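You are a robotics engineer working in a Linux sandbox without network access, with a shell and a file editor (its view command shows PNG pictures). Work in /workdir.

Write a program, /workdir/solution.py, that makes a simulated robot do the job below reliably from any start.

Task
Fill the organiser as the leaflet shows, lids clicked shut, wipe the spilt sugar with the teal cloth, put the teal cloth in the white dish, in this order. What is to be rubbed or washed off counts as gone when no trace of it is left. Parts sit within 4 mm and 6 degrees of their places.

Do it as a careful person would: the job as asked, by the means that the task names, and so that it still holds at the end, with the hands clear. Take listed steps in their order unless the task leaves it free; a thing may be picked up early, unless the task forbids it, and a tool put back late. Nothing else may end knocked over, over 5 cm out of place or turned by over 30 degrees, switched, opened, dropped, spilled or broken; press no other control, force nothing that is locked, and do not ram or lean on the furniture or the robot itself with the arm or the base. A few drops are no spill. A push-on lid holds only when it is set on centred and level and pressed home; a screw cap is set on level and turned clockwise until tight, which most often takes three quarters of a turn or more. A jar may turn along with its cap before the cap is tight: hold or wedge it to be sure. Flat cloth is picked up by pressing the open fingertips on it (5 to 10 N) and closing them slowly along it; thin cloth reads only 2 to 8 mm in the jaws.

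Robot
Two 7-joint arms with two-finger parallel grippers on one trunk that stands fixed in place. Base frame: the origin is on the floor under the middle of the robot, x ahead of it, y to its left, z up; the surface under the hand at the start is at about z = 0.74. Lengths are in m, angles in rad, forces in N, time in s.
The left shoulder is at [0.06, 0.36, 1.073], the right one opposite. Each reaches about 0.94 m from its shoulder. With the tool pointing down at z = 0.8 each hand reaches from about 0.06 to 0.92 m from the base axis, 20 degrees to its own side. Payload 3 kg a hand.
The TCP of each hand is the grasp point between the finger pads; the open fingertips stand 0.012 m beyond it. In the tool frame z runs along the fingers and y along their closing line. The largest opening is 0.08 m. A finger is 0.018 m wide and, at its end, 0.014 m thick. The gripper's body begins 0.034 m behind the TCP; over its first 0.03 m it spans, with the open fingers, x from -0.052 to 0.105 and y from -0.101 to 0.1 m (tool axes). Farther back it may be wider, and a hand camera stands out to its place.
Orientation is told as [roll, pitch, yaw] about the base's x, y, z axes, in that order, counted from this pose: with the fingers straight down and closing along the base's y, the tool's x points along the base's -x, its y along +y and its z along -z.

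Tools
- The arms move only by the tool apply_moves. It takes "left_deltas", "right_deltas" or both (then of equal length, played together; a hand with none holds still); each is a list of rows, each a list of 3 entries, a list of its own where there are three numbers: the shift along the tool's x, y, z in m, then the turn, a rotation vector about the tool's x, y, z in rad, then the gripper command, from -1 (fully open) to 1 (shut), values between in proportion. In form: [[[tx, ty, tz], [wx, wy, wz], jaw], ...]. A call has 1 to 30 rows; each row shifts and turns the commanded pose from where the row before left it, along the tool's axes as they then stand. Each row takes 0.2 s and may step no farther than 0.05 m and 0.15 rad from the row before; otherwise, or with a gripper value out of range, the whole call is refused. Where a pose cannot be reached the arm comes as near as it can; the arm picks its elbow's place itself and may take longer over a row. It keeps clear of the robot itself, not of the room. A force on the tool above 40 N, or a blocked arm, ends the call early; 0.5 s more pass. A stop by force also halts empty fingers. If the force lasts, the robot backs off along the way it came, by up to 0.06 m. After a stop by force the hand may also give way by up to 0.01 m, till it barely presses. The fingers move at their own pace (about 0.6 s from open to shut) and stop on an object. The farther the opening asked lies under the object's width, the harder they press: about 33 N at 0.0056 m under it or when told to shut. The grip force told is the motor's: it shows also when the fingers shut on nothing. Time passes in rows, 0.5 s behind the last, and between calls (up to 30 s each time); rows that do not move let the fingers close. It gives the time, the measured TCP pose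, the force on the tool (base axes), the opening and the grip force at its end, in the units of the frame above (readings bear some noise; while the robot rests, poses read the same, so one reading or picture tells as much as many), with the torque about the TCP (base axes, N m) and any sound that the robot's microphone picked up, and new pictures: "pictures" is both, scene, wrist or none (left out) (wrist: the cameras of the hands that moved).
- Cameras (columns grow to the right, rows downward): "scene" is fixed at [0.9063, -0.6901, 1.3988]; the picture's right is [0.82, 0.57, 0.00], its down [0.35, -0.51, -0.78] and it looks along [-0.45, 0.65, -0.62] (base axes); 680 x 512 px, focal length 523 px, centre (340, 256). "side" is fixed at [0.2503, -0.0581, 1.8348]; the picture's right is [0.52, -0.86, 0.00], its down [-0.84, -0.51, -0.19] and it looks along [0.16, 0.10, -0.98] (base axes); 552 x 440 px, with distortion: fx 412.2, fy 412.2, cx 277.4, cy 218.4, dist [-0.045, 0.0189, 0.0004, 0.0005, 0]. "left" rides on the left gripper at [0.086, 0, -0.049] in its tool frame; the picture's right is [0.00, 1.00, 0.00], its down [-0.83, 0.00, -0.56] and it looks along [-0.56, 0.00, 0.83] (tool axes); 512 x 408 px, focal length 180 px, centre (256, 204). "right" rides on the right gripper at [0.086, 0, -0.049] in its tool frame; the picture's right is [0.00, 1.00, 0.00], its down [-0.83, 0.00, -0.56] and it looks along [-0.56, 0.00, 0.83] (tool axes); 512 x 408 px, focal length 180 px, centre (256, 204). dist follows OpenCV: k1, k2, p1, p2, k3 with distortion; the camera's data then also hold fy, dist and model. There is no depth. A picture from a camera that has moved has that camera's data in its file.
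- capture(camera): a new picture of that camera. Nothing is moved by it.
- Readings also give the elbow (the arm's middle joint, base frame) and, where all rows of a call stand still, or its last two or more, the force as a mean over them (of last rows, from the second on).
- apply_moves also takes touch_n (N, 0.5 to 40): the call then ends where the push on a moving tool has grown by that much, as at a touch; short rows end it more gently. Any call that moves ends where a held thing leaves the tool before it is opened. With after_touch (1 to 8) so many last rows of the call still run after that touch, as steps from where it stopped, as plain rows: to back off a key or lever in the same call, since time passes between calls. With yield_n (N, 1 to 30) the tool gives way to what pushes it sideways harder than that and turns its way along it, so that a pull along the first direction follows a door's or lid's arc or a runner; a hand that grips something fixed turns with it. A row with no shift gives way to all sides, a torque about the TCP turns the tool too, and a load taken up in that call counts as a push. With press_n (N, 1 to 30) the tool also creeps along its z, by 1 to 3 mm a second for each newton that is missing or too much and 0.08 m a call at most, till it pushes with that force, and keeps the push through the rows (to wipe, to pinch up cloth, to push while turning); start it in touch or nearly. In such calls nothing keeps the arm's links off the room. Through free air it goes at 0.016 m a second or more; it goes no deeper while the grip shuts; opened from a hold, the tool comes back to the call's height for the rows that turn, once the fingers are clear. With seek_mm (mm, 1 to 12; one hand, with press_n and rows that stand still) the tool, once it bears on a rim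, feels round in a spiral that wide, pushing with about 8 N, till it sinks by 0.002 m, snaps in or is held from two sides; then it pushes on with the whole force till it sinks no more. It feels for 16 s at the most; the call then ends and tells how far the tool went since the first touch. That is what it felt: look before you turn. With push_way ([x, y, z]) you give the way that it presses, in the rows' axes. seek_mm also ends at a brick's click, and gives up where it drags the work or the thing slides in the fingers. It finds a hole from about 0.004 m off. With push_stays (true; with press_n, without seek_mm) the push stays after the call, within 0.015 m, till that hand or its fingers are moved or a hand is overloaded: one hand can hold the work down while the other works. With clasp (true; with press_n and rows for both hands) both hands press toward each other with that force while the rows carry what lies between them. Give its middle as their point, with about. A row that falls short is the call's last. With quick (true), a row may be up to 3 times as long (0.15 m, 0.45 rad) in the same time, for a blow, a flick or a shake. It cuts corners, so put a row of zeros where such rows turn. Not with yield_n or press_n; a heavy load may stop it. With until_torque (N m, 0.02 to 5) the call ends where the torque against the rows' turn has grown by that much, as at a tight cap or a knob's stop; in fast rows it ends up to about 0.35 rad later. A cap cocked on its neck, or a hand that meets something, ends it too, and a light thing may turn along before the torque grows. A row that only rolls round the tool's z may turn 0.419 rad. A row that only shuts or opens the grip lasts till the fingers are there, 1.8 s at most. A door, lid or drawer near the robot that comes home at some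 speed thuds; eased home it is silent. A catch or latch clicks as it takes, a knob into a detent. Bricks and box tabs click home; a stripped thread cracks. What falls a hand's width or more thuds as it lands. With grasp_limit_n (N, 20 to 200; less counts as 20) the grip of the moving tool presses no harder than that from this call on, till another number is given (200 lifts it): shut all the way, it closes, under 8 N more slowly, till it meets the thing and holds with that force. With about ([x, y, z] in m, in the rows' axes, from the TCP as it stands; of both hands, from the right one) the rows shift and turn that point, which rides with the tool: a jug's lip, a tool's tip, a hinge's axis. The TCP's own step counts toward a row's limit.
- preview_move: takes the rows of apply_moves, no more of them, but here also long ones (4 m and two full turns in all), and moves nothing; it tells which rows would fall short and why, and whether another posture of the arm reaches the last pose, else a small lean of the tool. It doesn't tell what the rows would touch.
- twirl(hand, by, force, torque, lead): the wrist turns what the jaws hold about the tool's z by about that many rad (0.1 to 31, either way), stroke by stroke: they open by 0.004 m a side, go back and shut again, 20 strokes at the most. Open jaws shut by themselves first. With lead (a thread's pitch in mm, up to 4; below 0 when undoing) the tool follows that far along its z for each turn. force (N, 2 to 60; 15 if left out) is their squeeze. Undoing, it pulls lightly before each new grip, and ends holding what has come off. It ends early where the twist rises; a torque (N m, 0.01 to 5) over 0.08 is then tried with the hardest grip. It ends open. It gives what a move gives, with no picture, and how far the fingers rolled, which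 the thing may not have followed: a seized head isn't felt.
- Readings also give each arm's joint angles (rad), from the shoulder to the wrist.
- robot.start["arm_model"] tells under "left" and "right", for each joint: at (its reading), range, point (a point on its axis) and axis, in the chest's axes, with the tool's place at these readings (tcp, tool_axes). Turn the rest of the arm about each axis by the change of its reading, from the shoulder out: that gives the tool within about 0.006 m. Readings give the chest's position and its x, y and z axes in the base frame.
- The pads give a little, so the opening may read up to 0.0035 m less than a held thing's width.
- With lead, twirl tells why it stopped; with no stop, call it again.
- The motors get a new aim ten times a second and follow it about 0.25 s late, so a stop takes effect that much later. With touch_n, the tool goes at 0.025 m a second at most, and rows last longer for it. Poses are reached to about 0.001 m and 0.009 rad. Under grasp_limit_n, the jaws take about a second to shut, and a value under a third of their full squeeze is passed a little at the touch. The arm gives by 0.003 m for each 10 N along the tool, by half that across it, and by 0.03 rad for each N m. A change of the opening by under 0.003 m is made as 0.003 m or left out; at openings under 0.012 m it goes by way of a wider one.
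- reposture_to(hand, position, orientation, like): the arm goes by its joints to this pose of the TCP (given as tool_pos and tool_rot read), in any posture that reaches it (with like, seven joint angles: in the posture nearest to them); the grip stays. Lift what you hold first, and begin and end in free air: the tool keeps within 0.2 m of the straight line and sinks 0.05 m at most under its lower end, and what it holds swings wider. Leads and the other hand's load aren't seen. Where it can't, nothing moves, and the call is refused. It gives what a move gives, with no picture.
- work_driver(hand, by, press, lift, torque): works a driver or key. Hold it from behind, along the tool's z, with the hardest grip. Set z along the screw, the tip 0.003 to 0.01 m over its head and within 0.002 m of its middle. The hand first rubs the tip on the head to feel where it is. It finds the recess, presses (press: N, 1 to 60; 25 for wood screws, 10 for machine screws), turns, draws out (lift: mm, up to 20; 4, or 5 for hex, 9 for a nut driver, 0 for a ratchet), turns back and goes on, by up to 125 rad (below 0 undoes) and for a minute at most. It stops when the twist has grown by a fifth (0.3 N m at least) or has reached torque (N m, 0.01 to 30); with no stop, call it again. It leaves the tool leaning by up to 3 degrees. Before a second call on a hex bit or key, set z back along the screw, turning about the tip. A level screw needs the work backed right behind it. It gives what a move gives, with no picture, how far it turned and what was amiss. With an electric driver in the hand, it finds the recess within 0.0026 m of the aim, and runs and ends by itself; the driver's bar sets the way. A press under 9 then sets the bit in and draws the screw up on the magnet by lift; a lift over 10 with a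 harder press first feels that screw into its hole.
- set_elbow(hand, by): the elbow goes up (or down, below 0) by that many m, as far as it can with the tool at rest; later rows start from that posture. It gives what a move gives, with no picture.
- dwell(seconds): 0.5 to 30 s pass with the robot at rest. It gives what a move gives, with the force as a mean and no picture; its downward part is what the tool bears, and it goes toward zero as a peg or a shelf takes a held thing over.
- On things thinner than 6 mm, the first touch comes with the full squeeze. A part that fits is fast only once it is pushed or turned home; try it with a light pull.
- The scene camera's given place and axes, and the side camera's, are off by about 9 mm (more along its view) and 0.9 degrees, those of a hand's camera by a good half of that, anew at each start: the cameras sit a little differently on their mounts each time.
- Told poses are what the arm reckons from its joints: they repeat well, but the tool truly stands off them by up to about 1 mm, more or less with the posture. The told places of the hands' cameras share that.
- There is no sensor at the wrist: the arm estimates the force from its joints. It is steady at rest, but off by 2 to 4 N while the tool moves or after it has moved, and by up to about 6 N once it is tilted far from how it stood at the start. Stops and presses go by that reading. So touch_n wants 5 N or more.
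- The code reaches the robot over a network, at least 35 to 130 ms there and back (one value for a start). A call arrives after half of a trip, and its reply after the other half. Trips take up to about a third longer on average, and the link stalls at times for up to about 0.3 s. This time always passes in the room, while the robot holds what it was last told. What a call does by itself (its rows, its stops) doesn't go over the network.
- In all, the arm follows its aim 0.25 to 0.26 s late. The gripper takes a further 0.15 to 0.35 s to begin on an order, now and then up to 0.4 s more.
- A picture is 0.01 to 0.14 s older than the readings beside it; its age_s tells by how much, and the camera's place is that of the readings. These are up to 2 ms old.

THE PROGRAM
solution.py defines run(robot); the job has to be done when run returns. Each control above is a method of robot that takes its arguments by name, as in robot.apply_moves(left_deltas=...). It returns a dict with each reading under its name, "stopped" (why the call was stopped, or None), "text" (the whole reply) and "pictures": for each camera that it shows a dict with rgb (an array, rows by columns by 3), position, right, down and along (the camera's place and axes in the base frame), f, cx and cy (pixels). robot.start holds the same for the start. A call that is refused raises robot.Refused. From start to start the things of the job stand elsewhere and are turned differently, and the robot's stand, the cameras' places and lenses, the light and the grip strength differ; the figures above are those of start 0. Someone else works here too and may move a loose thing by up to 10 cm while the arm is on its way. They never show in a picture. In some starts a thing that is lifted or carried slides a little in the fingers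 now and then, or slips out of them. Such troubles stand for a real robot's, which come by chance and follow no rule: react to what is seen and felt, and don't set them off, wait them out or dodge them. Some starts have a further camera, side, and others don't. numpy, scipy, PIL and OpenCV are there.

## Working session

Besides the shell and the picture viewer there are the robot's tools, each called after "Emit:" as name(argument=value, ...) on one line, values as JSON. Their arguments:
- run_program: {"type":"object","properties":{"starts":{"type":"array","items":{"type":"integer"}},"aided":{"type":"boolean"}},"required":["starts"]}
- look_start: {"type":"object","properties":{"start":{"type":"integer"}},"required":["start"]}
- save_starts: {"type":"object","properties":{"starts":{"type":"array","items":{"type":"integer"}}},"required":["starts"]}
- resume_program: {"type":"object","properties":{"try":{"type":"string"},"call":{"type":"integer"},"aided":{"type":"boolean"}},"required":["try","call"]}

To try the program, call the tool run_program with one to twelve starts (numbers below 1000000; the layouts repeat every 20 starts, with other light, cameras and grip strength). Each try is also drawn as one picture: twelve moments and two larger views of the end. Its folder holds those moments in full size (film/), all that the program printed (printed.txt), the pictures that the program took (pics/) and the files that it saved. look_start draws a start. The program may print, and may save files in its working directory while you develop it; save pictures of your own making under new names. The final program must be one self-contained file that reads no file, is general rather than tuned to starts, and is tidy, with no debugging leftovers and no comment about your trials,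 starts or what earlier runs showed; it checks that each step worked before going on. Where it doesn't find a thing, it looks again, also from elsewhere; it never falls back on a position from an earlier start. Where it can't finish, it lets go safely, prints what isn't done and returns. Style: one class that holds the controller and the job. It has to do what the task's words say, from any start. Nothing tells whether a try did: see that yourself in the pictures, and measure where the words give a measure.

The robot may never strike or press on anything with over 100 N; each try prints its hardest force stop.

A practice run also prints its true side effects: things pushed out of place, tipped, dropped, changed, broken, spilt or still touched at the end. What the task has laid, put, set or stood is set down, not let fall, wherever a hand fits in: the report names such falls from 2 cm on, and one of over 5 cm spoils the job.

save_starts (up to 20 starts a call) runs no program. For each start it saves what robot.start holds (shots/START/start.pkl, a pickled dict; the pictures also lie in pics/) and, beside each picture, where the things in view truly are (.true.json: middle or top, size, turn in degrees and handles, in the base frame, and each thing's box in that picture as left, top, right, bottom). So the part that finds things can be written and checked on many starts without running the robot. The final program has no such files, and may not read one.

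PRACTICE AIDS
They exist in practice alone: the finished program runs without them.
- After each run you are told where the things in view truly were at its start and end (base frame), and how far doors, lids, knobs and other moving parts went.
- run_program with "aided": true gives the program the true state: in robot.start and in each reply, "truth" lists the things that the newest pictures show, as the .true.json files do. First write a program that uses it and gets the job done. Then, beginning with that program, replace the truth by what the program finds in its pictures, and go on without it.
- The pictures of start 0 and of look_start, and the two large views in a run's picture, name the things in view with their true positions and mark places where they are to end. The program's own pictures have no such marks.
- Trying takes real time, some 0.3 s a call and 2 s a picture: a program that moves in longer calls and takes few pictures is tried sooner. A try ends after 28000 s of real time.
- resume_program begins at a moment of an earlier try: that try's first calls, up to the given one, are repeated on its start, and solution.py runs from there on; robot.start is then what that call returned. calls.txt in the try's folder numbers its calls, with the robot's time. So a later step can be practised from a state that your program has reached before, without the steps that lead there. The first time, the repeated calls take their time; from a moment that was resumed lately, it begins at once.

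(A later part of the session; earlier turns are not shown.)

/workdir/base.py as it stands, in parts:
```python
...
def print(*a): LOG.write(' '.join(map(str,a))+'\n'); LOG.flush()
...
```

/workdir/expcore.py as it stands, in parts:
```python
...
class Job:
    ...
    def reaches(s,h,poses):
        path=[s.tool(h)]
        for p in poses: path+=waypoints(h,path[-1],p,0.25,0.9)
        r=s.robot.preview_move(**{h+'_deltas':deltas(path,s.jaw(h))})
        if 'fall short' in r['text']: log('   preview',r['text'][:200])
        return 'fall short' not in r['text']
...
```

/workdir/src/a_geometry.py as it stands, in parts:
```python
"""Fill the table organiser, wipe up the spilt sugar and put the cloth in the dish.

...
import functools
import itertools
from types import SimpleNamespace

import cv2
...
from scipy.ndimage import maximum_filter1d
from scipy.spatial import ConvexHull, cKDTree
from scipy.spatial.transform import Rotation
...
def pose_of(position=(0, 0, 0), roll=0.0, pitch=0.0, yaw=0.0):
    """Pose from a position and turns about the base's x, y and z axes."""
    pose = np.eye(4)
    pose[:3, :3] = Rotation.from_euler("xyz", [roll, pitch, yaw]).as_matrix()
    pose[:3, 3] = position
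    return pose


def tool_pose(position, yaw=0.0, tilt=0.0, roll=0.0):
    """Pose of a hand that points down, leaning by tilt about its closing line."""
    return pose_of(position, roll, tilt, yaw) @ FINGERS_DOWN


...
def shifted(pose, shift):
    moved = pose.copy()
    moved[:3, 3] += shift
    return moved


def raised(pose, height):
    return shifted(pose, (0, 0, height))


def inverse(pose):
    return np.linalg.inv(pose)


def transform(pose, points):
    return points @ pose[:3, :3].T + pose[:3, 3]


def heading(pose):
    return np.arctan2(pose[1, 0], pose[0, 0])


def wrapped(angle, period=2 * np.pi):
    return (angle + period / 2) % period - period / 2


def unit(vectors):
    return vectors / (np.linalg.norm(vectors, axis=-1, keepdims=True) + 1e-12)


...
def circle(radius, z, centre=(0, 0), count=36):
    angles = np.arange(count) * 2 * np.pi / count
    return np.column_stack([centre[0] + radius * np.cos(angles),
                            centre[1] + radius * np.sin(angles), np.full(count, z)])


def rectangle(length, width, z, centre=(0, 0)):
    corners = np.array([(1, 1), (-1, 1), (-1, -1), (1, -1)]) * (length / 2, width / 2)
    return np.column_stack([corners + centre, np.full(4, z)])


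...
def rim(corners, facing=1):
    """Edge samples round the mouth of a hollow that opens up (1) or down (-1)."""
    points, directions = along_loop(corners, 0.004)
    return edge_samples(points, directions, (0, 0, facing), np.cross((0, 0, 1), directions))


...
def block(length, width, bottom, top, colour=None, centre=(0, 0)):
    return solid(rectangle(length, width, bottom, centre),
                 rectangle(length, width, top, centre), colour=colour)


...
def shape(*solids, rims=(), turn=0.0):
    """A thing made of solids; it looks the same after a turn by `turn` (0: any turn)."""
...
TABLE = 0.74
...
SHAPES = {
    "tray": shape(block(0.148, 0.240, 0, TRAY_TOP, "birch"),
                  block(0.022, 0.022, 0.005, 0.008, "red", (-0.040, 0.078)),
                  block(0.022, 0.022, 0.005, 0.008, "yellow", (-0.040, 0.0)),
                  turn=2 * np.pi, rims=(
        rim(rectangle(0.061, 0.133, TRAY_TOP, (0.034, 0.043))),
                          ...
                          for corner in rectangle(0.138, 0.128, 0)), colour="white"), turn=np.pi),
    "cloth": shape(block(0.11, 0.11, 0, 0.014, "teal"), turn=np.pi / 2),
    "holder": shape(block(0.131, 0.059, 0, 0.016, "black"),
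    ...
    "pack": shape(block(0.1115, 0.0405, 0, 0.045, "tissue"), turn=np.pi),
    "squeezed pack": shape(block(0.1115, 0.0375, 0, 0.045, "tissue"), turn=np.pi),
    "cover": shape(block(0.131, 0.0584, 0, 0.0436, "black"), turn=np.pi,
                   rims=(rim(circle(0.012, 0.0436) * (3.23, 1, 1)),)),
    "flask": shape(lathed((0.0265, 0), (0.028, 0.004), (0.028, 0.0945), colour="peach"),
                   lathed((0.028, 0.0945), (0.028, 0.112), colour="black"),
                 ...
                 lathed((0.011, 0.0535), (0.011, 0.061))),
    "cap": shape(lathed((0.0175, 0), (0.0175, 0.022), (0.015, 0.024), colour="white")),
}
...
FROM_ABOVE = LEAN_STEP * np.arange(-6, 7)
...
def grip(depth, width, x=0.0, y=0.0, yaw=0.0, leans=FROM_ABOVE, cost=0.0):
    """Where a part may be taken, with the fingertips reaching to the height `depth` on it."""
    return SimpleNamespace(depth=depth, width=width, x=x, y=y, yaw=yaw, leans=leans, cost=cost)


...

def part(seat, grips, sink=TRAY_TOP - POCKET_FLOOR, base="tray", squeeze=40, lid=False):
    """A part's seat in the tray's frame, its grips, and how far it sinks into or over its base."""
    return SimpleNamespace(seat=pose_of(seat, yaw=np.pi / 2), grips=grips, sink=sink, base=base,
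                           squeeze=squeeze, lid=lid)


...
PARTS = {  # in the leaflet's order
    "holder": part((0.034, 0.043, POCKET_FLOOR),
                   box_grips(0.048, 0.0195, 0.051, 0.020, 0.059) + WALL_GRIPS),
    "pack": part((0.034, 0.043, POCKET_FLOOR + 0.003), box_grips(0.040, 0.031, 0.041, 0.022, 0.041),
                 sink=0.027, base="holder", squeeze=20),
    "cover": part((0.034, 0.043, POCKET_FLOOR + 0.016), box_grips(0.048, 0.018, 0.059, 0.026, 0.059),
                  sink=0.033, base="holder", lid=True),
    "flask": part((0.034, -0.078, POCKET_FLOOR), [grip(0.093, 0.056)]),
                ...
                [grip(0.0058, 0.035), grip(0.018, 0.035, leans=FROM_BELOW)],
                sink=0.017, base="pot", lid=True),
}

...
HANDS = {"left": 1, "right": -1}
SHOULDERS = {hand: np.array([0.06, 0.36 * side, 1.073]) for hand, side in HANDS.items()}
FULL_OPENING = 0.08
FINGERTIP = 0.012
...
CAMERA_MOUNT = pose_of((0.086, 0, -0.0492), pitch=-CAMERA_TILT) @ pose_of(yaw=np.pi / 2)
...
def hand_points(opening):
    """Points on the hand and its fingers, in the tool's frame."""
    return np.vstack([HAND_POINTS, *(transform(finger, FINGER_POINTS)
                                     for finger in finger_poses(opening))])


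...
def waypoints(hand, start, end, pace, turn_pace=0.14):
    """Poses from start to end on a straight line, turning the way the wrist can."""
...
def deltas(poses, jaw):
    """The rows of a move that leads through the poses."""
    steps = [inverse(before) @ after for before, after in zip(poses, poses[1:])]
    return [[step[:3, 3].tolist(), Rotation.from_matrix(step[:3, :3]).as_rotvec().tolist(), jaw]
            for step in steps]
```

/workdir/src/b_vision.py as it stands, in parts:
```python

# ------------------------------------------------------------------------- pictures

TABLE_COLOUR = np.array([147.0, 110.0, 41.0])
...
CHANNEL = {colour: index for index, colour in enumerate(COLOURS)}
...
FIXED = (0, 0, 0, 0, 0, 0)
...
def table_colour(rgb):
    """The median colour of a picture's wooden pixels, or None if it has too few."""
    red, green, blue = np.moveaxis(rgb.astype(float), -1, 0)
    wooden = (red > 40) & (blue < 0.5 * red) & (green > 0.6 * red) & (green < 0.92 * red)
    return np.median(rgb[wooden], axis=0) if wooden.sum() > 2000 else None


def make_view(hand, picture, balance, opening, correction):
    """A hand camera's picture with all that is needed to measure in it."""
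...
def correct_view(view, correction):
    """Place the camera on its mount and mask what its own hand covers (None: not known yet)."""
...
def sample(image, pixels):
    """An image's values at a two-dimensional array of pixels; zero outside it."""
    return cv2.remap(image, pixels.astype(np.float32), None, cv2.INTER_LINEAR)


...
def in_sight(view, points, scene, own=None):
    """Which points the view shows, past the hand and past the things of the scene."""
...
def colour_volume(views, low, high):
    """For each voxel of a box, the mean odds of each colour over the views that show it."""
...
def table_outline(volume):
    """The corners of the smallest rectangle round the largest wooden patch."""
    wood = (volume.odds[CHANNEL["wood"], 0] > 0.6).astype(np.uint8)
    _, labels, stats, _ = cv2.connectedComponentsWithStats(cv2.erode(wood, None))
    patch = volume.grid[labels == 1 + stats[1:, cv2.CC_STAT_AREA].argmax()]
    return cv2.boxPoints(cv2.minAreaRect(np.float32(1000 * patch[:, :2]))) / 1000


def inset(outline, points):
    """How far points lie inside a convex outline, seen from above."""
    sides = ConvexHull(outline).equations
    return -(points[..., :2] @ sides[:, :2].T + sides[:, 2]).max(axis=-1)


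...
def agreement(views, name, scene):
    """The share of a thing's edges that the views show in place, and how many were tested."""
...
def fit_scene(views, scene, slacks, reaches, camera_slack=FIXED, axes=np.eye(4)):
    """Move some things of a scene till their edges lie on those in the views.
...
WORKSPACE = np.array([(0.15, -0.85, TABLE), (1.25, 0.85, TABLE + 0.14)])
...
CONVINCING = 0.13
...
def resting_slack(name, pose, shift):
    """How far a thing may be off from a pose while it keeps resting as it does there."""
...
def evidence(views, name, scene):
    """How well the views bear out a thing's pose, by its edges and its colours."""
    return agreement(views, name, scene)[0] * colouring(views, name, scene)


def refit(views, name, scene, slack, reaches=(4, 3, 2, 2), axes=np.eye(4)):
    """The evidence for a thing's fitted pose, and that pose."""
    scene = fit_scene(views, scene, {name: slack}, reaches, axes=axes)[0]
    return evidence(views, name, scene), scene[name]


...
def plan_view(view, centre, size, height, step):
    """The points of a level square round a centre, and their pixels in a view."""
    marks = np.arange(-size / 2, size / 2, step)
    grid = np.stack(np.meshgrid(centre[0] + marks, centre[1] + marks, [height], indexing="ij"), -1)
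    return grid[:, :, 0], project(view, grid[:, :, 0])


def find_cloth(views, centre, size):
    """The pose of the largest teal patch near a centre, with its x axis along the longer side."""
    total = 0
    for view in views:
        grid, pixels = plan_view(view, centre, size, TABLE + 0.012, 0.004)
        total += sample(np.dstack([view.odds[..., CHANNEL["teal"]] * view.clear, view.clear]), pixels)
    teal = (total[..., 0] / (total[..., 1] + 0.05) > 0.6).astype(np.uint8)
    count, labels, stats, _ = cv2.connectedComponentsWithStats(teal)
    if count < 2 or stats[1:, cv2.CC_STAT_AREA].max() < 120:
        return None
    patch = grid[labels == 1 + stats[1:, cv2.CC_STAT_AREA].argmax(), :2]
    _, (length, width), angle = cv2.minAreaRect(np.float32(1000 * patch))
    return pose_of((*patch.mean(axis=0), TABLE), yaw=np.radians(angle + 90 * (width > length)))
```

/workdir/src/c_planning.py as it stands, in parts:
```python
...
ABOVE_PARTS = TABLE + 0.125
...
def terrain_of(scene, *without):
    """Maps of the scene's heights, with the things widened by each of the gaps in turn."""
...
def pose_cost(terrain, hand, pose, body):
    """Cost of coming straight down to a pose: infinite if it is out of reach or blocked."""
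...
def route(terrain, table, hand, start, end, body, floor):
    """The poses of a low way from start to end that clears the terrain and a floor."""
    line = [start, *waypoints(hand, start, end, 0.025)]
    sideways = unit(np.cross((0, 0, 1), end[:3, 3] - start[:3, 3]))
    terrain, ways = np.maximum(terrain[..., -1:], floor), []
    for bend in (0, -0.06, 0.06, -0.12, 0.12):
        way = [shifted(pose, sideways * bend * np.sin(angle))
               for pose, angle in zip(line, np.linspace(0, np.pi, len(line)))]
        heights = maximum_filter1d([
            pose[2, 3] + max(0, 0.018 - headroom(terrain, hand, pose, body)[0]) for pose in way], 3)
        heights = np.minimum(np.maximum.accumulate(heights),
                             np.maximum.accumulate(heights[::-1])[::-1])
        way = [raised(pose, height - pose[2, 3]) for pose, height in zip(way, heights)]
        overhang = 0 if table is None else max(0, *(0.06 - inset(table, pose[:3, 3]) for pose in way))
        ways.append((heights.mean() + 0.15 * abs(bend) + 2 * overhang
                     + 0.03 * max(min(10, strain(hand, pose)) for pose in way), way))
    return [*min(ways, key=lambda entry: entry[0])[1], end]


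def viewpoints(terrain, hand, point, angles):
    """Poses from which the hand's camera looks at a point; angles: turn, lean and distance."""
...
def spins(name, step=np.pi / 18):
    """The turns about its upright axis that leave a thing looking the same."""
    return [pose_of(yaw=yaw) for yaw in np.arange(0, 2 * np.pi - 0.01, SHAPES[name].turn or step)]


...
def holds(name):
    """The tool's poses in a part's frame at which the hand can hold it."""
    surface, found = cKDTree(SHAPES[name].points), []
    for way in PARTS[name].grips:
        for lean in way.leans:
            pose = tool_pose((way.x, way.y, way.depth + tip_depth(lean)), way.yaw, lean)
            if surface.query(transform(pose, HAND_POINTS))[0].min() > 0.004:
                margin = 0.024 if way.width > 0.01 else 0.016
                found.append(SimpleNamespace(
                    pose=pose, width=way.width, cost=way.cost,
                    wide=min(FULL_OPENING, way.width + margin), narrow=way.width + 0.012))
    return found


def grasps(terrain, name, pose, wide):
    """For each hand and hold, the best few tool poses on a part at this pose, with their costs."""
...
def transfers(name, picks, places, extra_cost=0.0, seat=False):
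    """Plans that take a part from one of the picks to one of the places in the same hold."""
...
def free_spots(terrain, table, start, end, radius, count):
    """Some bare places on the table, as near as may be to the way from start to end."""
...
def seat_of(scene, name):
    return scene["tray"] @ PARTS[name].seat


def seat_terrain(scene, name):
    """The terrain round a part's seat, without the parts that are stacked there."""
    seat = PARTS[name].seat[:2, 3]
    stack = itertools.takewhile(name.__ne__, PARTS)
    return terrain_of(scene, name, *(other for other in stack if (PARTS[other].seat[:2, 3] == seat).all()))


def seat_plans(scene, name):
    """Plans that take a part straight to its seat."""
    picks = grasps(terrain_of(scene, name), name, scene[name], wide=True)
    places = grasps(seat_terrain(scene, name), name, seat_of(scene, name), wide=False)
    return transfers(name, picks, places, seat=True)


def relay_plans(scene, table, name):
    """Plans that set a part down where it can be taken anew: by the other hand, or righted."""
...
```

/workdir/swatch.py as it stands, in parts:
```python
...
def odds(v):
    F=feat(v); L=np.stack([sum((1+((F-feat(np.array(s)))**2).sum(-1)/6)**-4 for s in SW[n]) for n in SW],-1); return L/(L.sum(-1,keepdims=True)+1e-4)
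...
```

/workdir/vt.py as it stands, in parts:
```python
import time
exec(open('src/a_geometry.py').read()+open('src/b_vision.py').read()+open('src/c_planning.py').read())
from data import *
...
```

View /workdir/tmp/a.png

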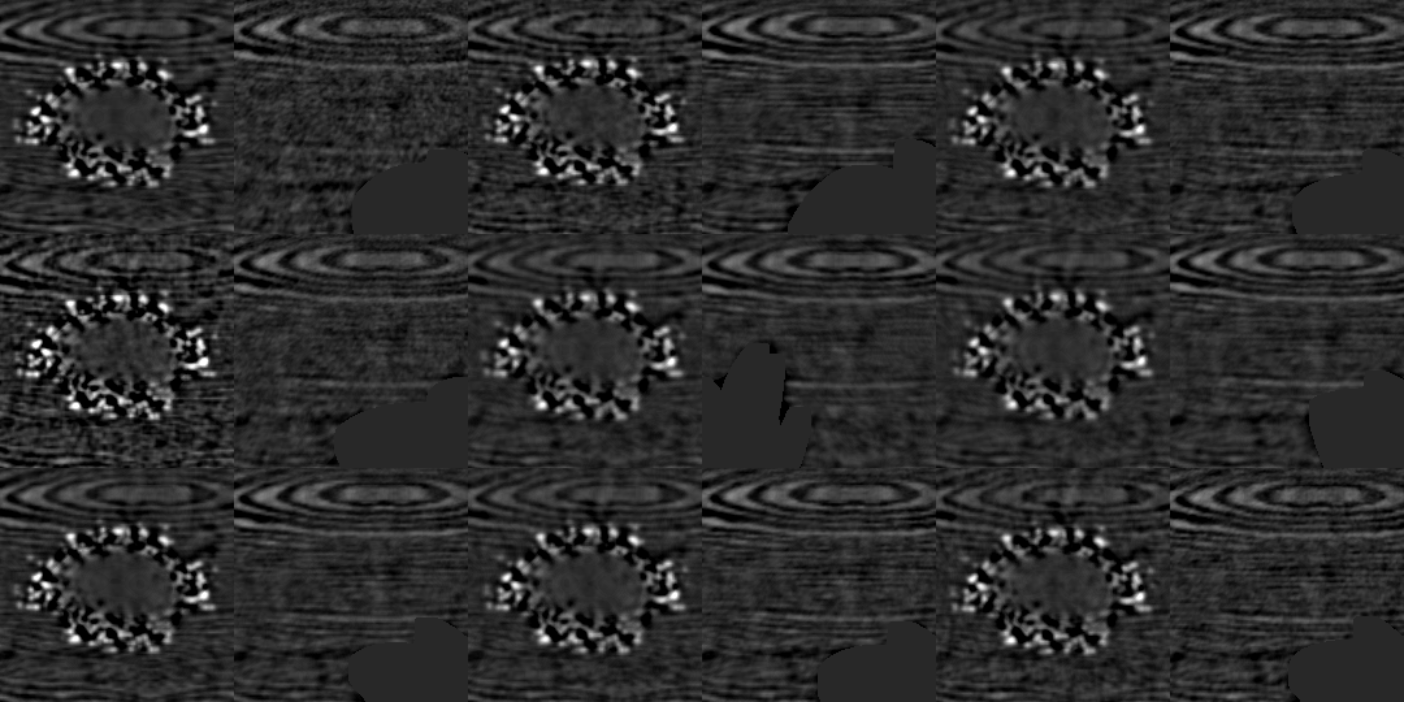

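```bash
cd /workdir && python - <<'E'
p='src/b_vision.py'; s=open(p).read()
a=s.index('def find_cloth(')
s=s[:a]+'''def find_cloth(views, centre, size):
    """The pose of the largest teal patch near a centre, its x axis along it, or else None."""
    total = 0
    for view in views:
        grid, pixels = plan_view(view, centre, size, TABLE + 0.012, 0.004)
        total += sample(np.dstack([view.odds[..., CHANNEL["teal"]] * view.clear, view.clear]), pixels)
    teal = (total[..., 0] / (total[..., 1] + 0.05) > 0.6).astype(np.uint8)
    count, labels, stats, _ = cv2.connectedComponentsWithStats(teal)
    if count < 2 or stats[1:, cv2.CC_STAT_AREA].max() < 120:
        return None
    patch = grid[labels == 1 + stats[1:, cv2.CC_STAT_AREA].argmax(), :2]
    _, (length, width), angle = cv2.minAreaRect(np.float32(1000 * patch))
    yaw = np.radians(angle + 90 * (width > length))
    square = max(length, width) < 1.25 * min(length, width)
    return pose_of((*patch.mean(axis=0), TABLE), yaw=wrapped(yaw, np.pi / 2) if square else yaw)


def find_sugar(views, scene, table, centre, size):
    """The points of the bare table near a centre that are pale in every view that shows them."""
    votes, seen = 0, 0
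    for view in views:
        grid, pixels = plan_view(view, centre, size, TABLE, 0.0015)
        red, green, blue = np.moveaxis(sample(view.image, pixels), -1, 0)
        pale = np.uint8(np.clip(200 * blue / (red + 10), 0, 255))
        bare = np.array([in_sight(view, row, scene) for row in grid[::4, ::4]], np.uint8)
        bare = cv2.resize(bare, pale.shape) & (red > 0.9 * green) & (red > 50)
        bare = cv2.erode(bare, np.ones((11, 11), np.uint8)) > 0
        sugar = (pale > 120) | (cv2.subtract(pale, cv2.medianBlur(pale, 15)) > 26)
        votes += bare & (cv2.dilate(np.uint8(sugar), None) > 0)
        seen += bare
    return grid[(votes == seen) & (seen > 0) & (inset(table, grid) > 0.03)]


def largest_cluster(points, link=0.012):
    """The largest group of points that are linked by short steps."""
    near = cKDTree(points).sparse_distance_matrix(cKDTree(points), link)
    labels = connected_components(near, directed=False)[1]
    return points[labels == np.bincount(labels, minlength=1).argmax()]
'''
open(p,'w').write(s)

p='src/a_geometry.py'; s=open(p).read()
s=s.replace('''import itertools
from types''','''import itertools
from collections import Counter
from types''').replace('''from scipy.spatial import''','''from scipy.sparse.csgraph import connected_components
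from scipy.spatial import''')
s=s.replace('''"cloth": shape(block(0.11, 0.11, 0, 0.014, "teal"), turn=np.pi / 2),''','''"cloth": shape(block(0.11, 0.11, 0, 0.014, "teal"), turn=np.pi),
    "gathered cloth": shape(block(0.13, 0.08, -0.02, 0.04, "teal"), turn=np.pi),''')
s=s.replace('''rims=(rim(circle(0.012, 0.0436) * (3.23, 1, 1)),)),''','''rims=(rim(circle(0.012, 0.0436) * (3.23, 1, 1)),
                         rim(rectangle(0.125, 0.053, 0), facing=-1))),''')
s=s.replace('''(0.015, 0.024), colour="white")),''','''(0.015, 0.024), colour="white"),
                 rims=(rim(circle(0.0147, 0), facing=-1),)),''')
s=s.replace('''base="tray", squeeze=40, lid=False):
    """A part's seat in the tray's frame, its grips, and how far it sinks into or over its base."""
    return SimpleNamespace(seat=pose_of(seat, yaw=np.pi / 2), grips=grips, sink=sink, base=base,
                           squeeze=squeeze, lid=lid)''','''base="tray", squeeze=40, press=None):
    """A part's seat in the tray's frame, its grips, and how far it sinks into or over its base.

    For a lid, press is the opening of the fingers with which their tips press it home.
    """
    return SimpleNamespace(seat=pose_of(seat, yaw=np.pi / 2), grips=grips, sink=sink, base=base,
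                           squeeze=squeeze, press=press)''')
s=s.replace('sink=0.033, base="holder", lid=True','sink=0.033, base="holder", press=0.028').replace('sink=0.017, base="pot", lid=True),\n}','sink=0.017, base="pot", press=0.0),\n}\nCLOTH_GRIPS = [grip(0.003, 0.056, leans=[lean], cost=3 * abs(lean)) for lean in FROM_ABOVE[3:-3]]')
open(p,'w').write(s)

p='src/c_planning.py'; s=open(p).read()
s=s.replace('for way in PARTS[name].grips:','for way in PARTS[name].grips if name in PARTS else CLOTH_GRIPS:')
s=s.replace('''    return [*min(ways, key=lambda entry: entry[0])[1], end]''','''    way = min(ways, key=lambda entry: entry[0])[1]
    return [way[0], *way, way[-1], end]''')
s+='''

def press_plans(scene, name):
    """Plans that set the fingertips on the middle of a seated lid."""
    terrain, body, plans = seat_terrain(scene, name), hand_points(PARTS[name].press), []
    for hand, lean, spin in itertools.product(HANDS, FROM_ABOVE[2:-2], spins(name)):
        pose = tool_pose((0, 0, 0), 0, lean)
        tip = transform(pose, np.array([-0.009 * np.sign(lean.round(3)), 0, FINGERTIP]))
        pose = scene[name] @ spin @ shifted(pose, (0, 0, SHAPES[name].height) - tip)
        if (cost := pose_cost(terrain, hand, raised(pose, -0.002), body)) < np.inf:
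            plans.append(SimpleNamespace(hand=hand, pick=pose, place=pose, cost=cost + abs(lean),
                                         key=(name, hand, "press")))
    return plans


def cloth_plans(scene, goals, held=False):
    """Plans that take the cloth to one of the goals, from where it lies or from the hand."""
    terrain, plans = terrain_of(scene, "cloth", "dish"), []
    picks = None if held else grasps(terrain, "cloth", scene["cloth"], wide=True)
    for goal in goals:
        places = grasps(terrain, "cloth", goal, wide=False)
        plans += transfers("cloth", places if held else picks, places)
    return plans


def lanes(sugar, frame):
    """The turning points of a zigzag of the cloth over some points, across a frame's x axis."""
    local = transform(inverse(frame), sugar)
    (near, right, _), (far, left, _) = local.min(axis=0), local.max(axis=0)
    half = max(0.005, (far - near) / 2 - 0.025)
    ends = [left + 0.035, right - 0.035]
    corners = []
    for across in (near + far) / 2 + np.linspace(-half, half, 2 * int(np.ceil(half / 0.02))):
        corners += [(across, end, 0) for end in ends]
        ends.reverse()
    return transform(frame, np.array(corners))
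'''
open(p,'w').write(s)
E
cat > src/d_job.py <<'E'


# -------------------------------------------------------------------------- the job

OVERVIEW = (((0.42, 0.30, 1.15), 0.55), ((0.60, 0.28, 1.15), 0.45), ((0.47, 0.0, 1.15), 0.45))
OVERVIEW_TURNS = (0, 0.5, -0.5)
FIVE_SIDES = ((-1.5, 0.1, 0.30), (-0.7, 0.5, 0.26), (0, 0, 0.26), (0.7, 0.5, 0.30), (1.5, 0.1, 0.28))
THREE_SIDES = ((-0.9, 0.3, 0.28), (0, 0.3, 0.28), (0.9, 0.3, 0.28))
SEARCH_ORDER = ("leaflet", "dish", "cloth", "cover", "holder", "pack", "flask", "soy", "vinegar",
                "pot", "cap")
PRESSES = ((12, 0.001), (22, 0.001), (32, 0.001), (40, 0.001), (40, 0.003))
IN_HAND = (0.002, 0.0005, 0.003, 0.003, 0.03, 0.003)
ON_MOUNT = (0.001, 0.001, 0.001, 0.002, 0.002, 0.002)
ATTEMPTS = 10


class Job:
    """Drives the robot through the job. One hand works at a time; the other is parked."""

    def __init__(self, robot):
        self.robot = robot
        self.reading = robot.start
        self.hand = "left"
        self.openings = dict.fromkeys(HANDS, FULL_OPENING)
        self.corrections = dict.fromkeys(HANDS)
        self.table_colours = {hand: [] for hand in HANDS}
        self.table = None
        self.scene = {}
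        self.held = None
        self.heard_click = False
        self.penalties = Counter()
        self.left_to_do = [*(f"fit the {name}" for name in PARTS), "wipe up the sugar",
                           "put the cloth in the dish"]

    def run(self):
        try:
            self.survey()
            self.fill_organiser()
            self.wipe_up_sugar()
            self.put_cloth_in_dish()
        except (RuntimeError, self.robot.Refused) as problem:
            print(f"Stopped: {problem}. Not done: {', '.join(self.left_to_do)}.")
        try:
            self.let_go()
            self.park()
        except self.robot.Refused as problem:
            print(f"The hand could not be moved clear: {problem}")

    def tick_off(self, step):
        self.left_to_do = [other for other in self.left_to_do if other != step]

    # ---- moving

    def tool(self):
        roll, tilt, yaw = self.reading[f"{self.hand}_tool_rot"]
        return tool_pose(self.reading[f"{self.hand}_tool_pos"], yaw, tilt, roll)

    def width(self):
        return self.reading[f"{self.hand}_grip_width"]

    def jaw(self):
        return 1 - 2 * self.openings[self.hand] / FULL_OPENING

    def play(self, rows, **options):
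        """Play rows with the working hand; False if they were stopped."""
        for first in range(0, len(rows), 30):
            options[f"{self.hand}_deltas"] = rows[first:first + 30]
            self.reading = self.robot.apply_moves(**options)
            self.heard_click |= "snap" in self.reading["text"]
            if self.reading["stopped"]:
                return False
        return True

    def path(self, start, poses, pace, turn_pace=0.14):
        path = [start]
        for pose in poses:
            path += waypoints(self.hand, path[-1], pose, pace, turn_pace)
        return path

    def move(self, *poses, pace=0.04, **options):
        """Go through poses on straight lines; False if stopped."""
        path = self.path(self.tool(), poses, pace)
        return self.play(deltas(path + path[-1:], self.jaw()), **options)

    def lift(self, height):
        return self.move(raised(self.tool(), height), pace=0.02)

    def lower(self, start, pose, slow, pace=0.002):
        """Come straight down on a pose, slowly over the last part; True if something was met."""
        over = raised(pose, start[2, 3] - pose[2, 3])
        path = self.path(start, [over, over, raised(pose, min(slow, over[2, 3] - pose[2, 3]))], 0.008)
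        return not self.play(deltas(path + self.path(path[-1], [pose], pace), self.jaw()), touch_n=7)

    def set_opening(self, opening, **options):
        self.openings[self.hand] = opening
        self.play(deltas([np.eye(4)] * 2, self.jaw()), **options)

    def travel(self, end):
        """Go to a pose over the things on the table, low when loaded; False if it isn't reached."""
        if self.held:
            load = transform(self.held.pose, SHAPES[self.held.shape].points[::3])
            way = route(terrain_of(self.scene, self.held.name), self.table, self.hand, self.tool(),
                        end, np.vstack([hand_points(self.width()), load]), TABLE)
        else:
            way = route(terrain_of(self.scene), None, self.hand, self.tool(), end,
                        hand_points(FULL_OPENING), ABOVE_PARTS)
        return self.move(*way) and np.linalg.norm((self.tool() - end)[:3, 3]) < 0.015

    def park(self):
        """Move the working hand aside and, if its arm has wound up, unwind it."""
        side = HANDS[self.hand]
        place = (0.34, 0.58 * side, 1.10)
        self.travel(tool_pose(place))
        if self.wound_up():
            self.reading = self.robot.reposture_to(
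                hand=self.hand, position=list(place), orientation=[0, 0, 0],
                like=[-0.5 * side, -0.5, 0, 2.6, 0, 1.0, -0.5 * side])

    def wound_up(self):
        return abs(self.reading[f"{self.hand}_joint angles"][2]) > 0.6

    def use(self, hand):
        if not self.held and (hand != self.hand or self.wound_up()):
            self.park()
            self.hand = hand

    def reaches(self, *poses):
        """Whether the arm can come down on each of the poses in turn."""
        way = [step for pose in poses for step in (raised(pose, 0.12), pose, raised(pose, 0.12))]
        rows = deltas(self.path(self.tool(), way[:-1], 0.25, 0.9), self.jaw())
        return "fall short" not in self.robot.preview_move(**{f"{self.hand}_deltas": rows})["text"]

    def choose(self, plans):
        """The cheapest plan that the arm can follow, with its hand made ready; or else None."""
        for _ in range(20):
            if not plans:
                break
            best = min(plans, key=lambda plan: plan.cost + self.penalties[plan.key]
                       + 0.3 * (plan.hand != self.hand))
            self.use(best.hand)
            if not self.reaches(best.pick):
                plans = [plan for plan in plans if plan.pick is not best.pick]
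            elif not self.reaches(best.pick, best.place):
                plans = [plan for plan in plans if plan.place is not best.place]
            else:
                return best
            self.penalties[best.key] += 0.5
        return None

    # ---- looking

    def look(self):
        picture = self.robot.capture(camera=self.hand)["pictures"][self.hand]
        colours = self.table_colours[self.hand]
        if (colour := table_colour(picture["rgb"])) is not None:
            colours.append(colour)
        colours = np.array(colours or [TABLE_COLOUR])
        balance = np.median(colours / colours[:, 1:2], axis=0) * colours[-1, 1]
        return make_view(self.hand, picture, balance, self.width(), self.corrections[self.hand])

    def look_from(self, poses):
        views = []
        for pose in poses:
            self.travel(pose)
            views.append(self.look())
        return views

    def look_round(self, point, angles=THREE_SIDES):
        return self.look_from(viewpoints(terrain_of(self.scene), self.hand, point, angles))

    def overview(self, turn):
        """Pictures of the whole table from high up, with both cameras."""
        views = []
        for hand in sorted(HANDS, key=self.hand.__ne__):
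            self.use(hand)
            for camera, tilt in OVERVIEW:
                pose = tool_pose((0, 0, 0), turn * HANDS[hand], tilt)
                camera = np.multiply(camera, (1, HANDS[hand], 1))
                views += self.look_from([shifted(pose, camera - (pose @ CAMERA_MOUNT)[:3, 3])])
        return views

    def survey(self):
        """Calibrate both cameras and find the table and everything on it."""
        for self.hand in HANDS:
            self.park()
        views = []
        for turn in OVERVIEW_TURNS:
            views += self.overview(turn)
            volume = colour_volume(views, *WORKSPACE)
            self.table = table_outline(volume)
            if (all(self.recognise(name, views, volume, least=0) for name in ("leaflet", "tray"))
                    and all(map(self.calibrate, sorted(HANDS, key=self.hand.__ne__)))):
                break
        else:
            raise RuntimeError("the organiser's tray was not found")
        for view in views:
            correct_view(view, self.corrections[view.hand])
        volume = colour_volume(views, *WORKSPACE)
        self.table = table_outline(volume)
        for name in [name for name in SEARCH_ORDER if not self.recognise(name, views, volume)]:
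            self.locate(name)

    def calibrate(self, hand):
        """Find how a camera sits on its mount from the tray's edges; False if they don't fit."""
        self.use(hand)
        views = self.look_round(self.scene["tray"][:3, 3], FIVE_SIDES)
        scene, correction = self.scene, np.eye(4)
        for reaches in ((10, 8, 6, 4, 3), (4, 3, 2, 2)):
            scene, step = fit_scene(views, scene, {"tray": (0.02, 0.02, 0, 0, 0, 0.1)}, reaches,
                                    camera_slack=(0.01,) * 6)
            correction = correction @ step
            for view in views:
                correct_view(view, correction)
        if agreement(views, "tray", scene)[0] < 0.3:
            return False
        self.scene, self.corrections[hand] = scene, correction
        return True

    def recognise(self, name, views, volume, finder=find_standing, least=CONVINCING):
        """Put a thing into the scene where the views show it best; False if they don't."""
        if name == "cloth":
            low, high = volume.grid[0, 0], volume.grid[-1, -1]
            found = [(1, find_cloth(views, (low + high) / 2, max(high - low)))]
        else:
            others = {other: pose for other, pose in self.scene.items() if other != name}
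            found = finder(views, volume, name, others, self.table)
        score, pose = max(found, key=lambda entry: entry[0], default=(0, None))
        if score <= least or pose is None:
            return False
        self.scene[name] = pose
        return True

    def locate(self, name):
        """Look for a thing round its last place and, failing that, all over the table."""
        finder = find_fallen if name in PARTS else find_standing
        for turn in (*OVERVIEW_TURNS, None):
            if name in self.scene:
                point = self.scene[name][:3, 3]
                self.use(min(HANDS, key=lambda hand: np.linalg.norm(point - SHOULDERS[hand])
                             + 0.2 * (hand != self.hand)))
                views, reach = self.look_round(point), SHAPES[name].radius + 0.16
                box = WORKSPACE * (0, 0, 1) + np.outer((-reach, reach), (1, 1, 0)) + point * (1, 1, 0)
                if views and self.recognise(name, views, colour_volume(views, *box), finder):
                    return
            if turn is not None:
                views = self.overview(turn)
                self.recognise(name, views, colour_volume(views, *WORKSPACE), finder, CONVINCING / 2)
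        raise RuntimeError(f"the {name} was not found")

    def missing_from(self, view):
        """The loose things that should show plainly in a view and don't."""
        missing = []
        for name in self.scene.keys() - {"tray", "cloth"}:
            pose = self.scene[name]
            points = transform(pose, SHAPES[name].points[::20])
            others = {other: place for other, place in self.scene.items() if other != name}
            if (not self.seated(name) and not self.penalties[name]
                    and np.linalg.norm(pose[:3, 3] - view.pose[:3, 3]) < 0.4
                    and in_sight(view, points, others).mean() > 0.7
                    and refit([view], name, self.scene, resting_slack(name, pose, 0.002))[0] < 0.04):
                missing.append(name)
        return sorted(missing)

    def look_at_tray(self):
        """A picture whose camera and tool are placed by the tray's edges in it."""
        view = self.look()
        step = fit_scene([view], self.scene, {"tray": FIXED}, (4, 3, 2, 2), ON_MOUNT)[1]
        view.tool = view.pose @ step @ inverse(view.pose) @ view.tool
        view.pose = view.pose @ step
        return view

    # ---- the organiser

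    def seated(self, name):
        if name not in PARTS:
            return False
        error = inverse(seat_of(self.scene, name)) @ self.scene[name]
        turn = SHAPES[name].turn and wrapped(heading(error), SHAPES[name].turn)
        return (np.linalg.norm(transform(error, SHAPES[name].centre) - SHAPES[name].centre) < 0.004
                and error[2, 2] > 0.996 and abs(turn) < 0.08)

    def fill_organiser(self):
        for _ in range(3):
            for name in PARTS:
                if not self.seated(name):
                    self.fit_part(name)
                self.tick_off(f"fit the {name}")
            if self.inspect_organiser():
                return
        raise RuntimeError("the parts do not stay in their places")

    def fit_part(self, name):
        for _ in range(ATTEMPTS):
            plan = (self.choose(seat_plans(self.scene, name))
                    or self.choose(relay_plans(self.scene, self.table, name)))
            if plan is None:
                raise RuntimeError(f"the {name} can't be taken where it lies")
            if not self.transfer(plan):
                self.penalties[plan.key] += 0.5
                self.let_go()
                self.locate(name)
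            if self.seated(name):
                if PARTS[name].press is not None and not self.heard_click:
                    self.press_home(name)
                return
        raise RuntimeError(f"the {name} would not go into its place")

    def transfer(self, plan):
        """Take a part and set it down as planned; False if a step of that failed."""
        name = plan.name
        goal = plan.place @ inverse(plan.pick) @ self.scene[name]
        if not (self.approach(plan) and self.grasp(plan)):
            return False
        self.heard_click = False
        if plan.seat and (base := PARTS[name].base) != "tray":
            goal = shifted(goal, (self.scene[base] - seat_of(self.scene, base))[:3, 3] * (1, 1, 0))
        return self.set_down(goal, PARTS[name].sink * plan.seat) and self.release(goal)

    def approach(self, plan):
        """Bring the open fingers round a part by sight; False if it isn't where it was."""
        name, views = plan.name, []
        in_part = inverse(self.scene[name]) @ plan.pick
        top = transform(self.scene[name], SHAPES[name].points)[:, 2].max()
        self.openings[self.hand] = plan.hold.wide
        for go, height in ((self.travel, 0.12), (self.move, top + 0.026 - plan.pick[2, 3])):
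            if not go(raised(self.scene[name] @ in_part, height)):
                return False
            views.append(self.look())
            slack = resting_slack(name, self.scene[name], 0.003)
            if refit(views[-1:], name, self.scene, slack, (7, 4, 3, 2))[0] < CONVINCING:
                return False
            self.scene[name] = refit(views, name, self.scene, slack, (7, 4, 3, 2, 2))[1]
            if missing := self.missing_from(views[-1]):
                for other in missing:
                    self.penalties[other] += 1
                    self.locate(other)
                return False
        return not self.lower(views[-1].tool, self.scene[name] @ in_part, 0)

    def grasp(self, plan):
        """Shut the fingers on a part and measure how it lies in them; False if it doesn't."""
        name = plan.name
        self.set_opening(0, grasp_limit_n=PARTS[name].squeeze)
        if abs(self.width() - plan.hold.width + 0.001) > min(0.005, 0.7 * plan.hold.width):
            self.set_opening(plan.hold.wide)
            return False
        view, look = self.look(), "squeezed pack" if name == "pack" else name
        scene = {look if other == name else other: pose for other, pose in self.scene.items()}
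        pose = refit([view], look, scene, resting_slack(name, scene[look], 0.002), (7, 4, 3, 2, 2))[1]
        self.held = SimpleNamespace(name=name, shape=look, pose=inverse(view.tool) @ pose,
                                    width=self.width(), hold=plan.hold)
        return True

    def still_holding(self):
        """Whether the load is still in the hand; if not, it is taken to lie under it."""
        if self.reading["stopped"]:
            self.reading = self.robot.dwell(seconds=1.5)
        if self.width() < 0.4 * self.held.width:
            name, self.held = self.held.name, None
            self.scene[name] = pose_of((*self.tool()[:2, 3], TABLE))
        return self.held is not None

    def measure_hold(self, view):
        """Follow a part that has slid or swung in the fingers."""
        held = self.held
        scene = {name: pose for name, pose in self.scene.items() if name != held.name}
        kept = evidence([view], held.shape, {**scene, held.shape: view.tool @ held.pose})
        fits = [refit([view], held.shape, {**scene, held.shape: raised(
            view.tool @ pose_of(pitch=swing) @ held.pose, -slide)}, IN_HAND, (8, 5, 3, 2, 2), view.tool)
            for slide in (0, 0.005, 0.011) for swing in (0, -0.1, 0.1)]
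        score, pose = max(fits, key=lambda entry: entry[0])
        if score > 1.1 * kept + 0.02:
            held.pose = inverse(view.tool) @ pose

    def set_down(self, goal, sink):
        """Lower the held part till it stands at a goal, sunk that deep; False if it doesn't."""
        held = self.held
        for _ in range(3):
            there = self.travel(raised(goal @ inverse(held.pose), sink + 0.02))
            if not self.still_holding() or not there:
                return False
            view = self.look_at_tray() if sink else self.look()
            self.measure_hold(view)
            place = goal @ inverse(held.pose)
            if np.linalg.norm((view.tool - place)[:2, 3]) > 0.006:
                continue
            self.lower(view.tool, raised(place, -0.005), sink + 0.009)
            if sink and self.tool()[2, 3] - place[2, 3] > 0.004 and self.still_holding():
                self.play(deltas([np.eye(4)] * 4, 1), press_n=10, seek_mm=4,
                          push_way=(-self.tool()[2, :3]).tolist())
            if self.width() < 0.4 * held.width and not self.still_holding():
                return False
            if not sink or self.tool()[2, 3] - place[2, 3] < 0.004:
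                return True
            self.lift(sink + 0.02)
        return False

    def release(self, goal):
        """Open, make sure that the part has stayed behind, and rise; False if it isn't there."""
        held, start = self.held, self.tool()
        name, stuck = held.name, True
        self.set_opening(held.hold.narrow)
        self.scene[name], self.held = goal, None
        for twist in (0.12, -0.12, 0.2, -0.2, None):
            self.move(raised(start, 0.008), pace=0.004)
            view = self.look_at_tray()
            slack = resting_slack(name, goal, 0.001)
            score, self.scene[name] = refit([view], name, {**self.scene, name: goal}, slack)
            carried = refit([view], name, {**self.scene, name: raised(goal, 0.008)}, slack)[0]
            stuck = carried > score + 0.05
            if not stuck or twist is None:
                break
            self.move(start, pace=0.004)
            self.move(start @ pose_of(yaw=twist), start)
        self.lift(0.05)
        return not stuck and score > CONVINCING / 2

    def let_go(self):
        """Stand whatever is held on a bare part of the table, and open the hand."""
        if self.held and self.still_holding():
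            held, tool = self.held, self.tool()
            pose = tool @ held.pose
            pose = raised(pose, TABLE - transform(pose, SHAPES[held.shape].points)[:, 2].min())
            middle = transform(pose, SHAPES[held.shape].centre) * (1, 1, 0)
            terrain, body = terrain_of(self.scene, held.name), hand_points(FULL_OPENING)
            places = [shifted(pose, spot * (1, 1, 0) - middle) @ inverse(held.pose) for spot in free_spots(
                terrain, self.table, tool[:3, 3], tool[:3, 3], SHAPES[held.shape].radius, 12)]
            place = min(places, key=lambda place: pose_cost(terrain, self.hand, raised(place, 0.004), body),
                        default=pose @ inverse(held.pose))
            self.travel(raised(place, 0.03))
            if self.still_holding():
                self.lower(self.tool(), raised(place, -0.02), 0.04)
                self.scene[held.name], self.held = self.tool() @ held.pose, None
                self.set_opening(held.hold.wide)

    def press_home(self, name):
        """Press a lid with the fingertips, harder each time, till it clicks."""
        for _ in range(2):
            if (plan := self.choose(press_plans(self.scene, name))) is None:
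                break
            self.penalties[plan.key] += 2
            self.openings[self.hand] = PARTS[name].press
            if not self.travel(raised(plan.pick, 0.02)):
                continue
            along = plan.pick[:3, 2]
            way = unit(-along[2] * along - (0, 0, 1))
            for force, pace in PRESSES:
                self.move(raised(plan.pick, 0.003), pace=0.008)
                self.move(plan.pick, shifted(plan.pick, 0.02 * way), pace=pace, touch_n=force)
                if self.heard_click:
                    break
            self.lift(0.05)
            if self.heard_click:
                return
        raise RuntimeError(f"the {name} would not click shut")

    def inspect_organiser(self):
        """Whether pictures from three sides show all parts in their places."""
        views = self.look_round(self.scene["tray"][:3, 3])
        for name in list(PARTS)[2:]:
            if refit(views, name, self.scene, resting_slack(name, self.scene[name], 0.001))[0] < CONVINCING / 2:
                self.locate(name)
        return all(map(self.seated, PARTS))

    # ---- the cloth

    def take_cloth(self, goals):
        """Pinch up the cloth with a hand that can bring it to a goal; False if that failed."""
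        self.locate("cloth")
        if (plan := self.choose(cloth_plans(self.scene, goals))) is None:
            raise RuntimeError("the cloth can't be taken where it lies")
        self.penalties[plan.key] += 0.5
        self.openings[self.hand] = FULL_OPENING
        for height in (0.14, 0.07):
            if not (self.travel if height > 0.1 else self.move)(raised(plan.pick, height)):
                return False
            pose = find_cloth([self.look()], plan.pick[:3, 3], 0.3)
            if pose is None or np.linalg.norm((pose - self.scene["cloth"])[:2, 3]) > 0.025:
                return False
        press = {"press_n": 8} if self.lower(self.tool(), plan.pick, 0.016) else {}
        self.openings[self.hand] = 0
        closing = [*np.linspace(-1, 1, 13)[1:].tolist(), 1, 1, 1]
        self.play([[[0, 0, 0], [0, 0, 0], jaw] for jaw in closing], grasp_limit_n=200, **press)
        self.lift(0.07)
        if self.width() < 0.003:
            return False
        self.held = SimpleNamespace(name="cloth", shape="gathered cloth", hold=plan.hold,
                                    pose=inverse(plan.hold.pose), width=0.005)
        return True

    def cloth_place(self, goals):
        """A tool pose at which the held cloth lies on one of the goals, or else None."""
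        plans = [plan for plan in cloth_plans(self.scene, goals, held=True) if plan.hand == self.hand]
        for plan in plans:
            plan.cost += 2 * (plan.hold is not self.held.hold)
        plan = self.choose(plans)
        return plan and plan.place

    def wipe_up_sugar(self):
        middle = np.append(self.table.mean(axis=0), TABLE)
        searches = itertools.chain([self.look_round(middle)], map(self.overview, OVERVIEW_TURNS))
        spills = (largest_cluster(find_sugar(views, self.scene, self.table, middle, 1.0))
                  for views in searches)
        if (sugar := next((spill for spill in spills if len(spill) > 100), None)) is None:
            raise RuntimeError("the sugar was not found")
        frame = pose_of(sugar.mean(axis=0), yaw=heading(self.scene["tray"]))
        for _ in range(ATTEMPTS):
            if not (self.held or self.take_cloth([frame])):
                continue
            if (place := self.cloth_place([frame])) is None:
                raise RuntimeError("the sugar is out of reach")
            if not self.rub([shifted(place, corner - frame[:3, 3]) for corner in lanes(sugar, frame)]):
                continue
            views = self.look_from([shifted(place @ pose_of((-0.06, side, 0)), (0, 0, 0.17))
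                                    for side in (-0.05, 0.05)])
            others = {name: pose for name, pose in self.scene.items() if name != "cloth"}
            traces = find_sugar(views, others, self.table, frame[:3, 3], 0.26)
            self.still_holding()
            if len(traces) == 0:
                return self.tick_off("wipe up the sugar")
            sugar = traces
        raise RuntimeError("the sugar would not come off")

    def rub(self, poses):
        """Press the held cloth on the table and lead it through poses; False if cut short."""
        done = self.travel(raised(poses[0], 0.05)) and self.lower(self.tool(), poses[0], 0.016)
        if done and self.width() > 0.003:
            level = self.tool()[2, 3] - poses[0][2, 3]
            done = self.move(*(raised(pose, level) for pose in poses[1:]), pace=0.015, press_n=6)
        self.lift(0.08)
        return self.still_holding() and done

    def put_cloth_in_dish(self):
        for _ in range(ATTEMPTS):
            dish = self.scene["dish"]
            goals = [dish @ pose_of(yaw=yaw) for yaw in np.arange(0, np.pi, np.pi / 4)]
            if not (self.held or self.take_cloth(goals)):
                continue
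            if (place := self.cloth_place(goals)) is None:
                self.let_go()
            elif self.travel(raised(place, 0.12)) and self.still_holding() and self.lay_cloth(place):
                return self.tick_off("put the cloth in the dish")
        raise RuntimeError("the cloth would not go into the dish")

    def lay_cloth(self, place):
        """Lay the held cloth down in the dish and let it go; False if it doesn't lie there then."""
        self.lower(self.tool(), raised(place, 0.002), 0.02)
        self.set_opening(0.04)
        self.scene["cloth"], self.held = self.scene["dish"], None
        self.lift(0.14)
        pose = find_cloth([self.look()], place[:3, 3], 0.3)
        return pose is not None and np.linalg.norm((pose - self.scene["dish"])[:2, 3]) < 0.03


def run(robot):
    Job(robot).run()
E
```

```text
(no output)
```

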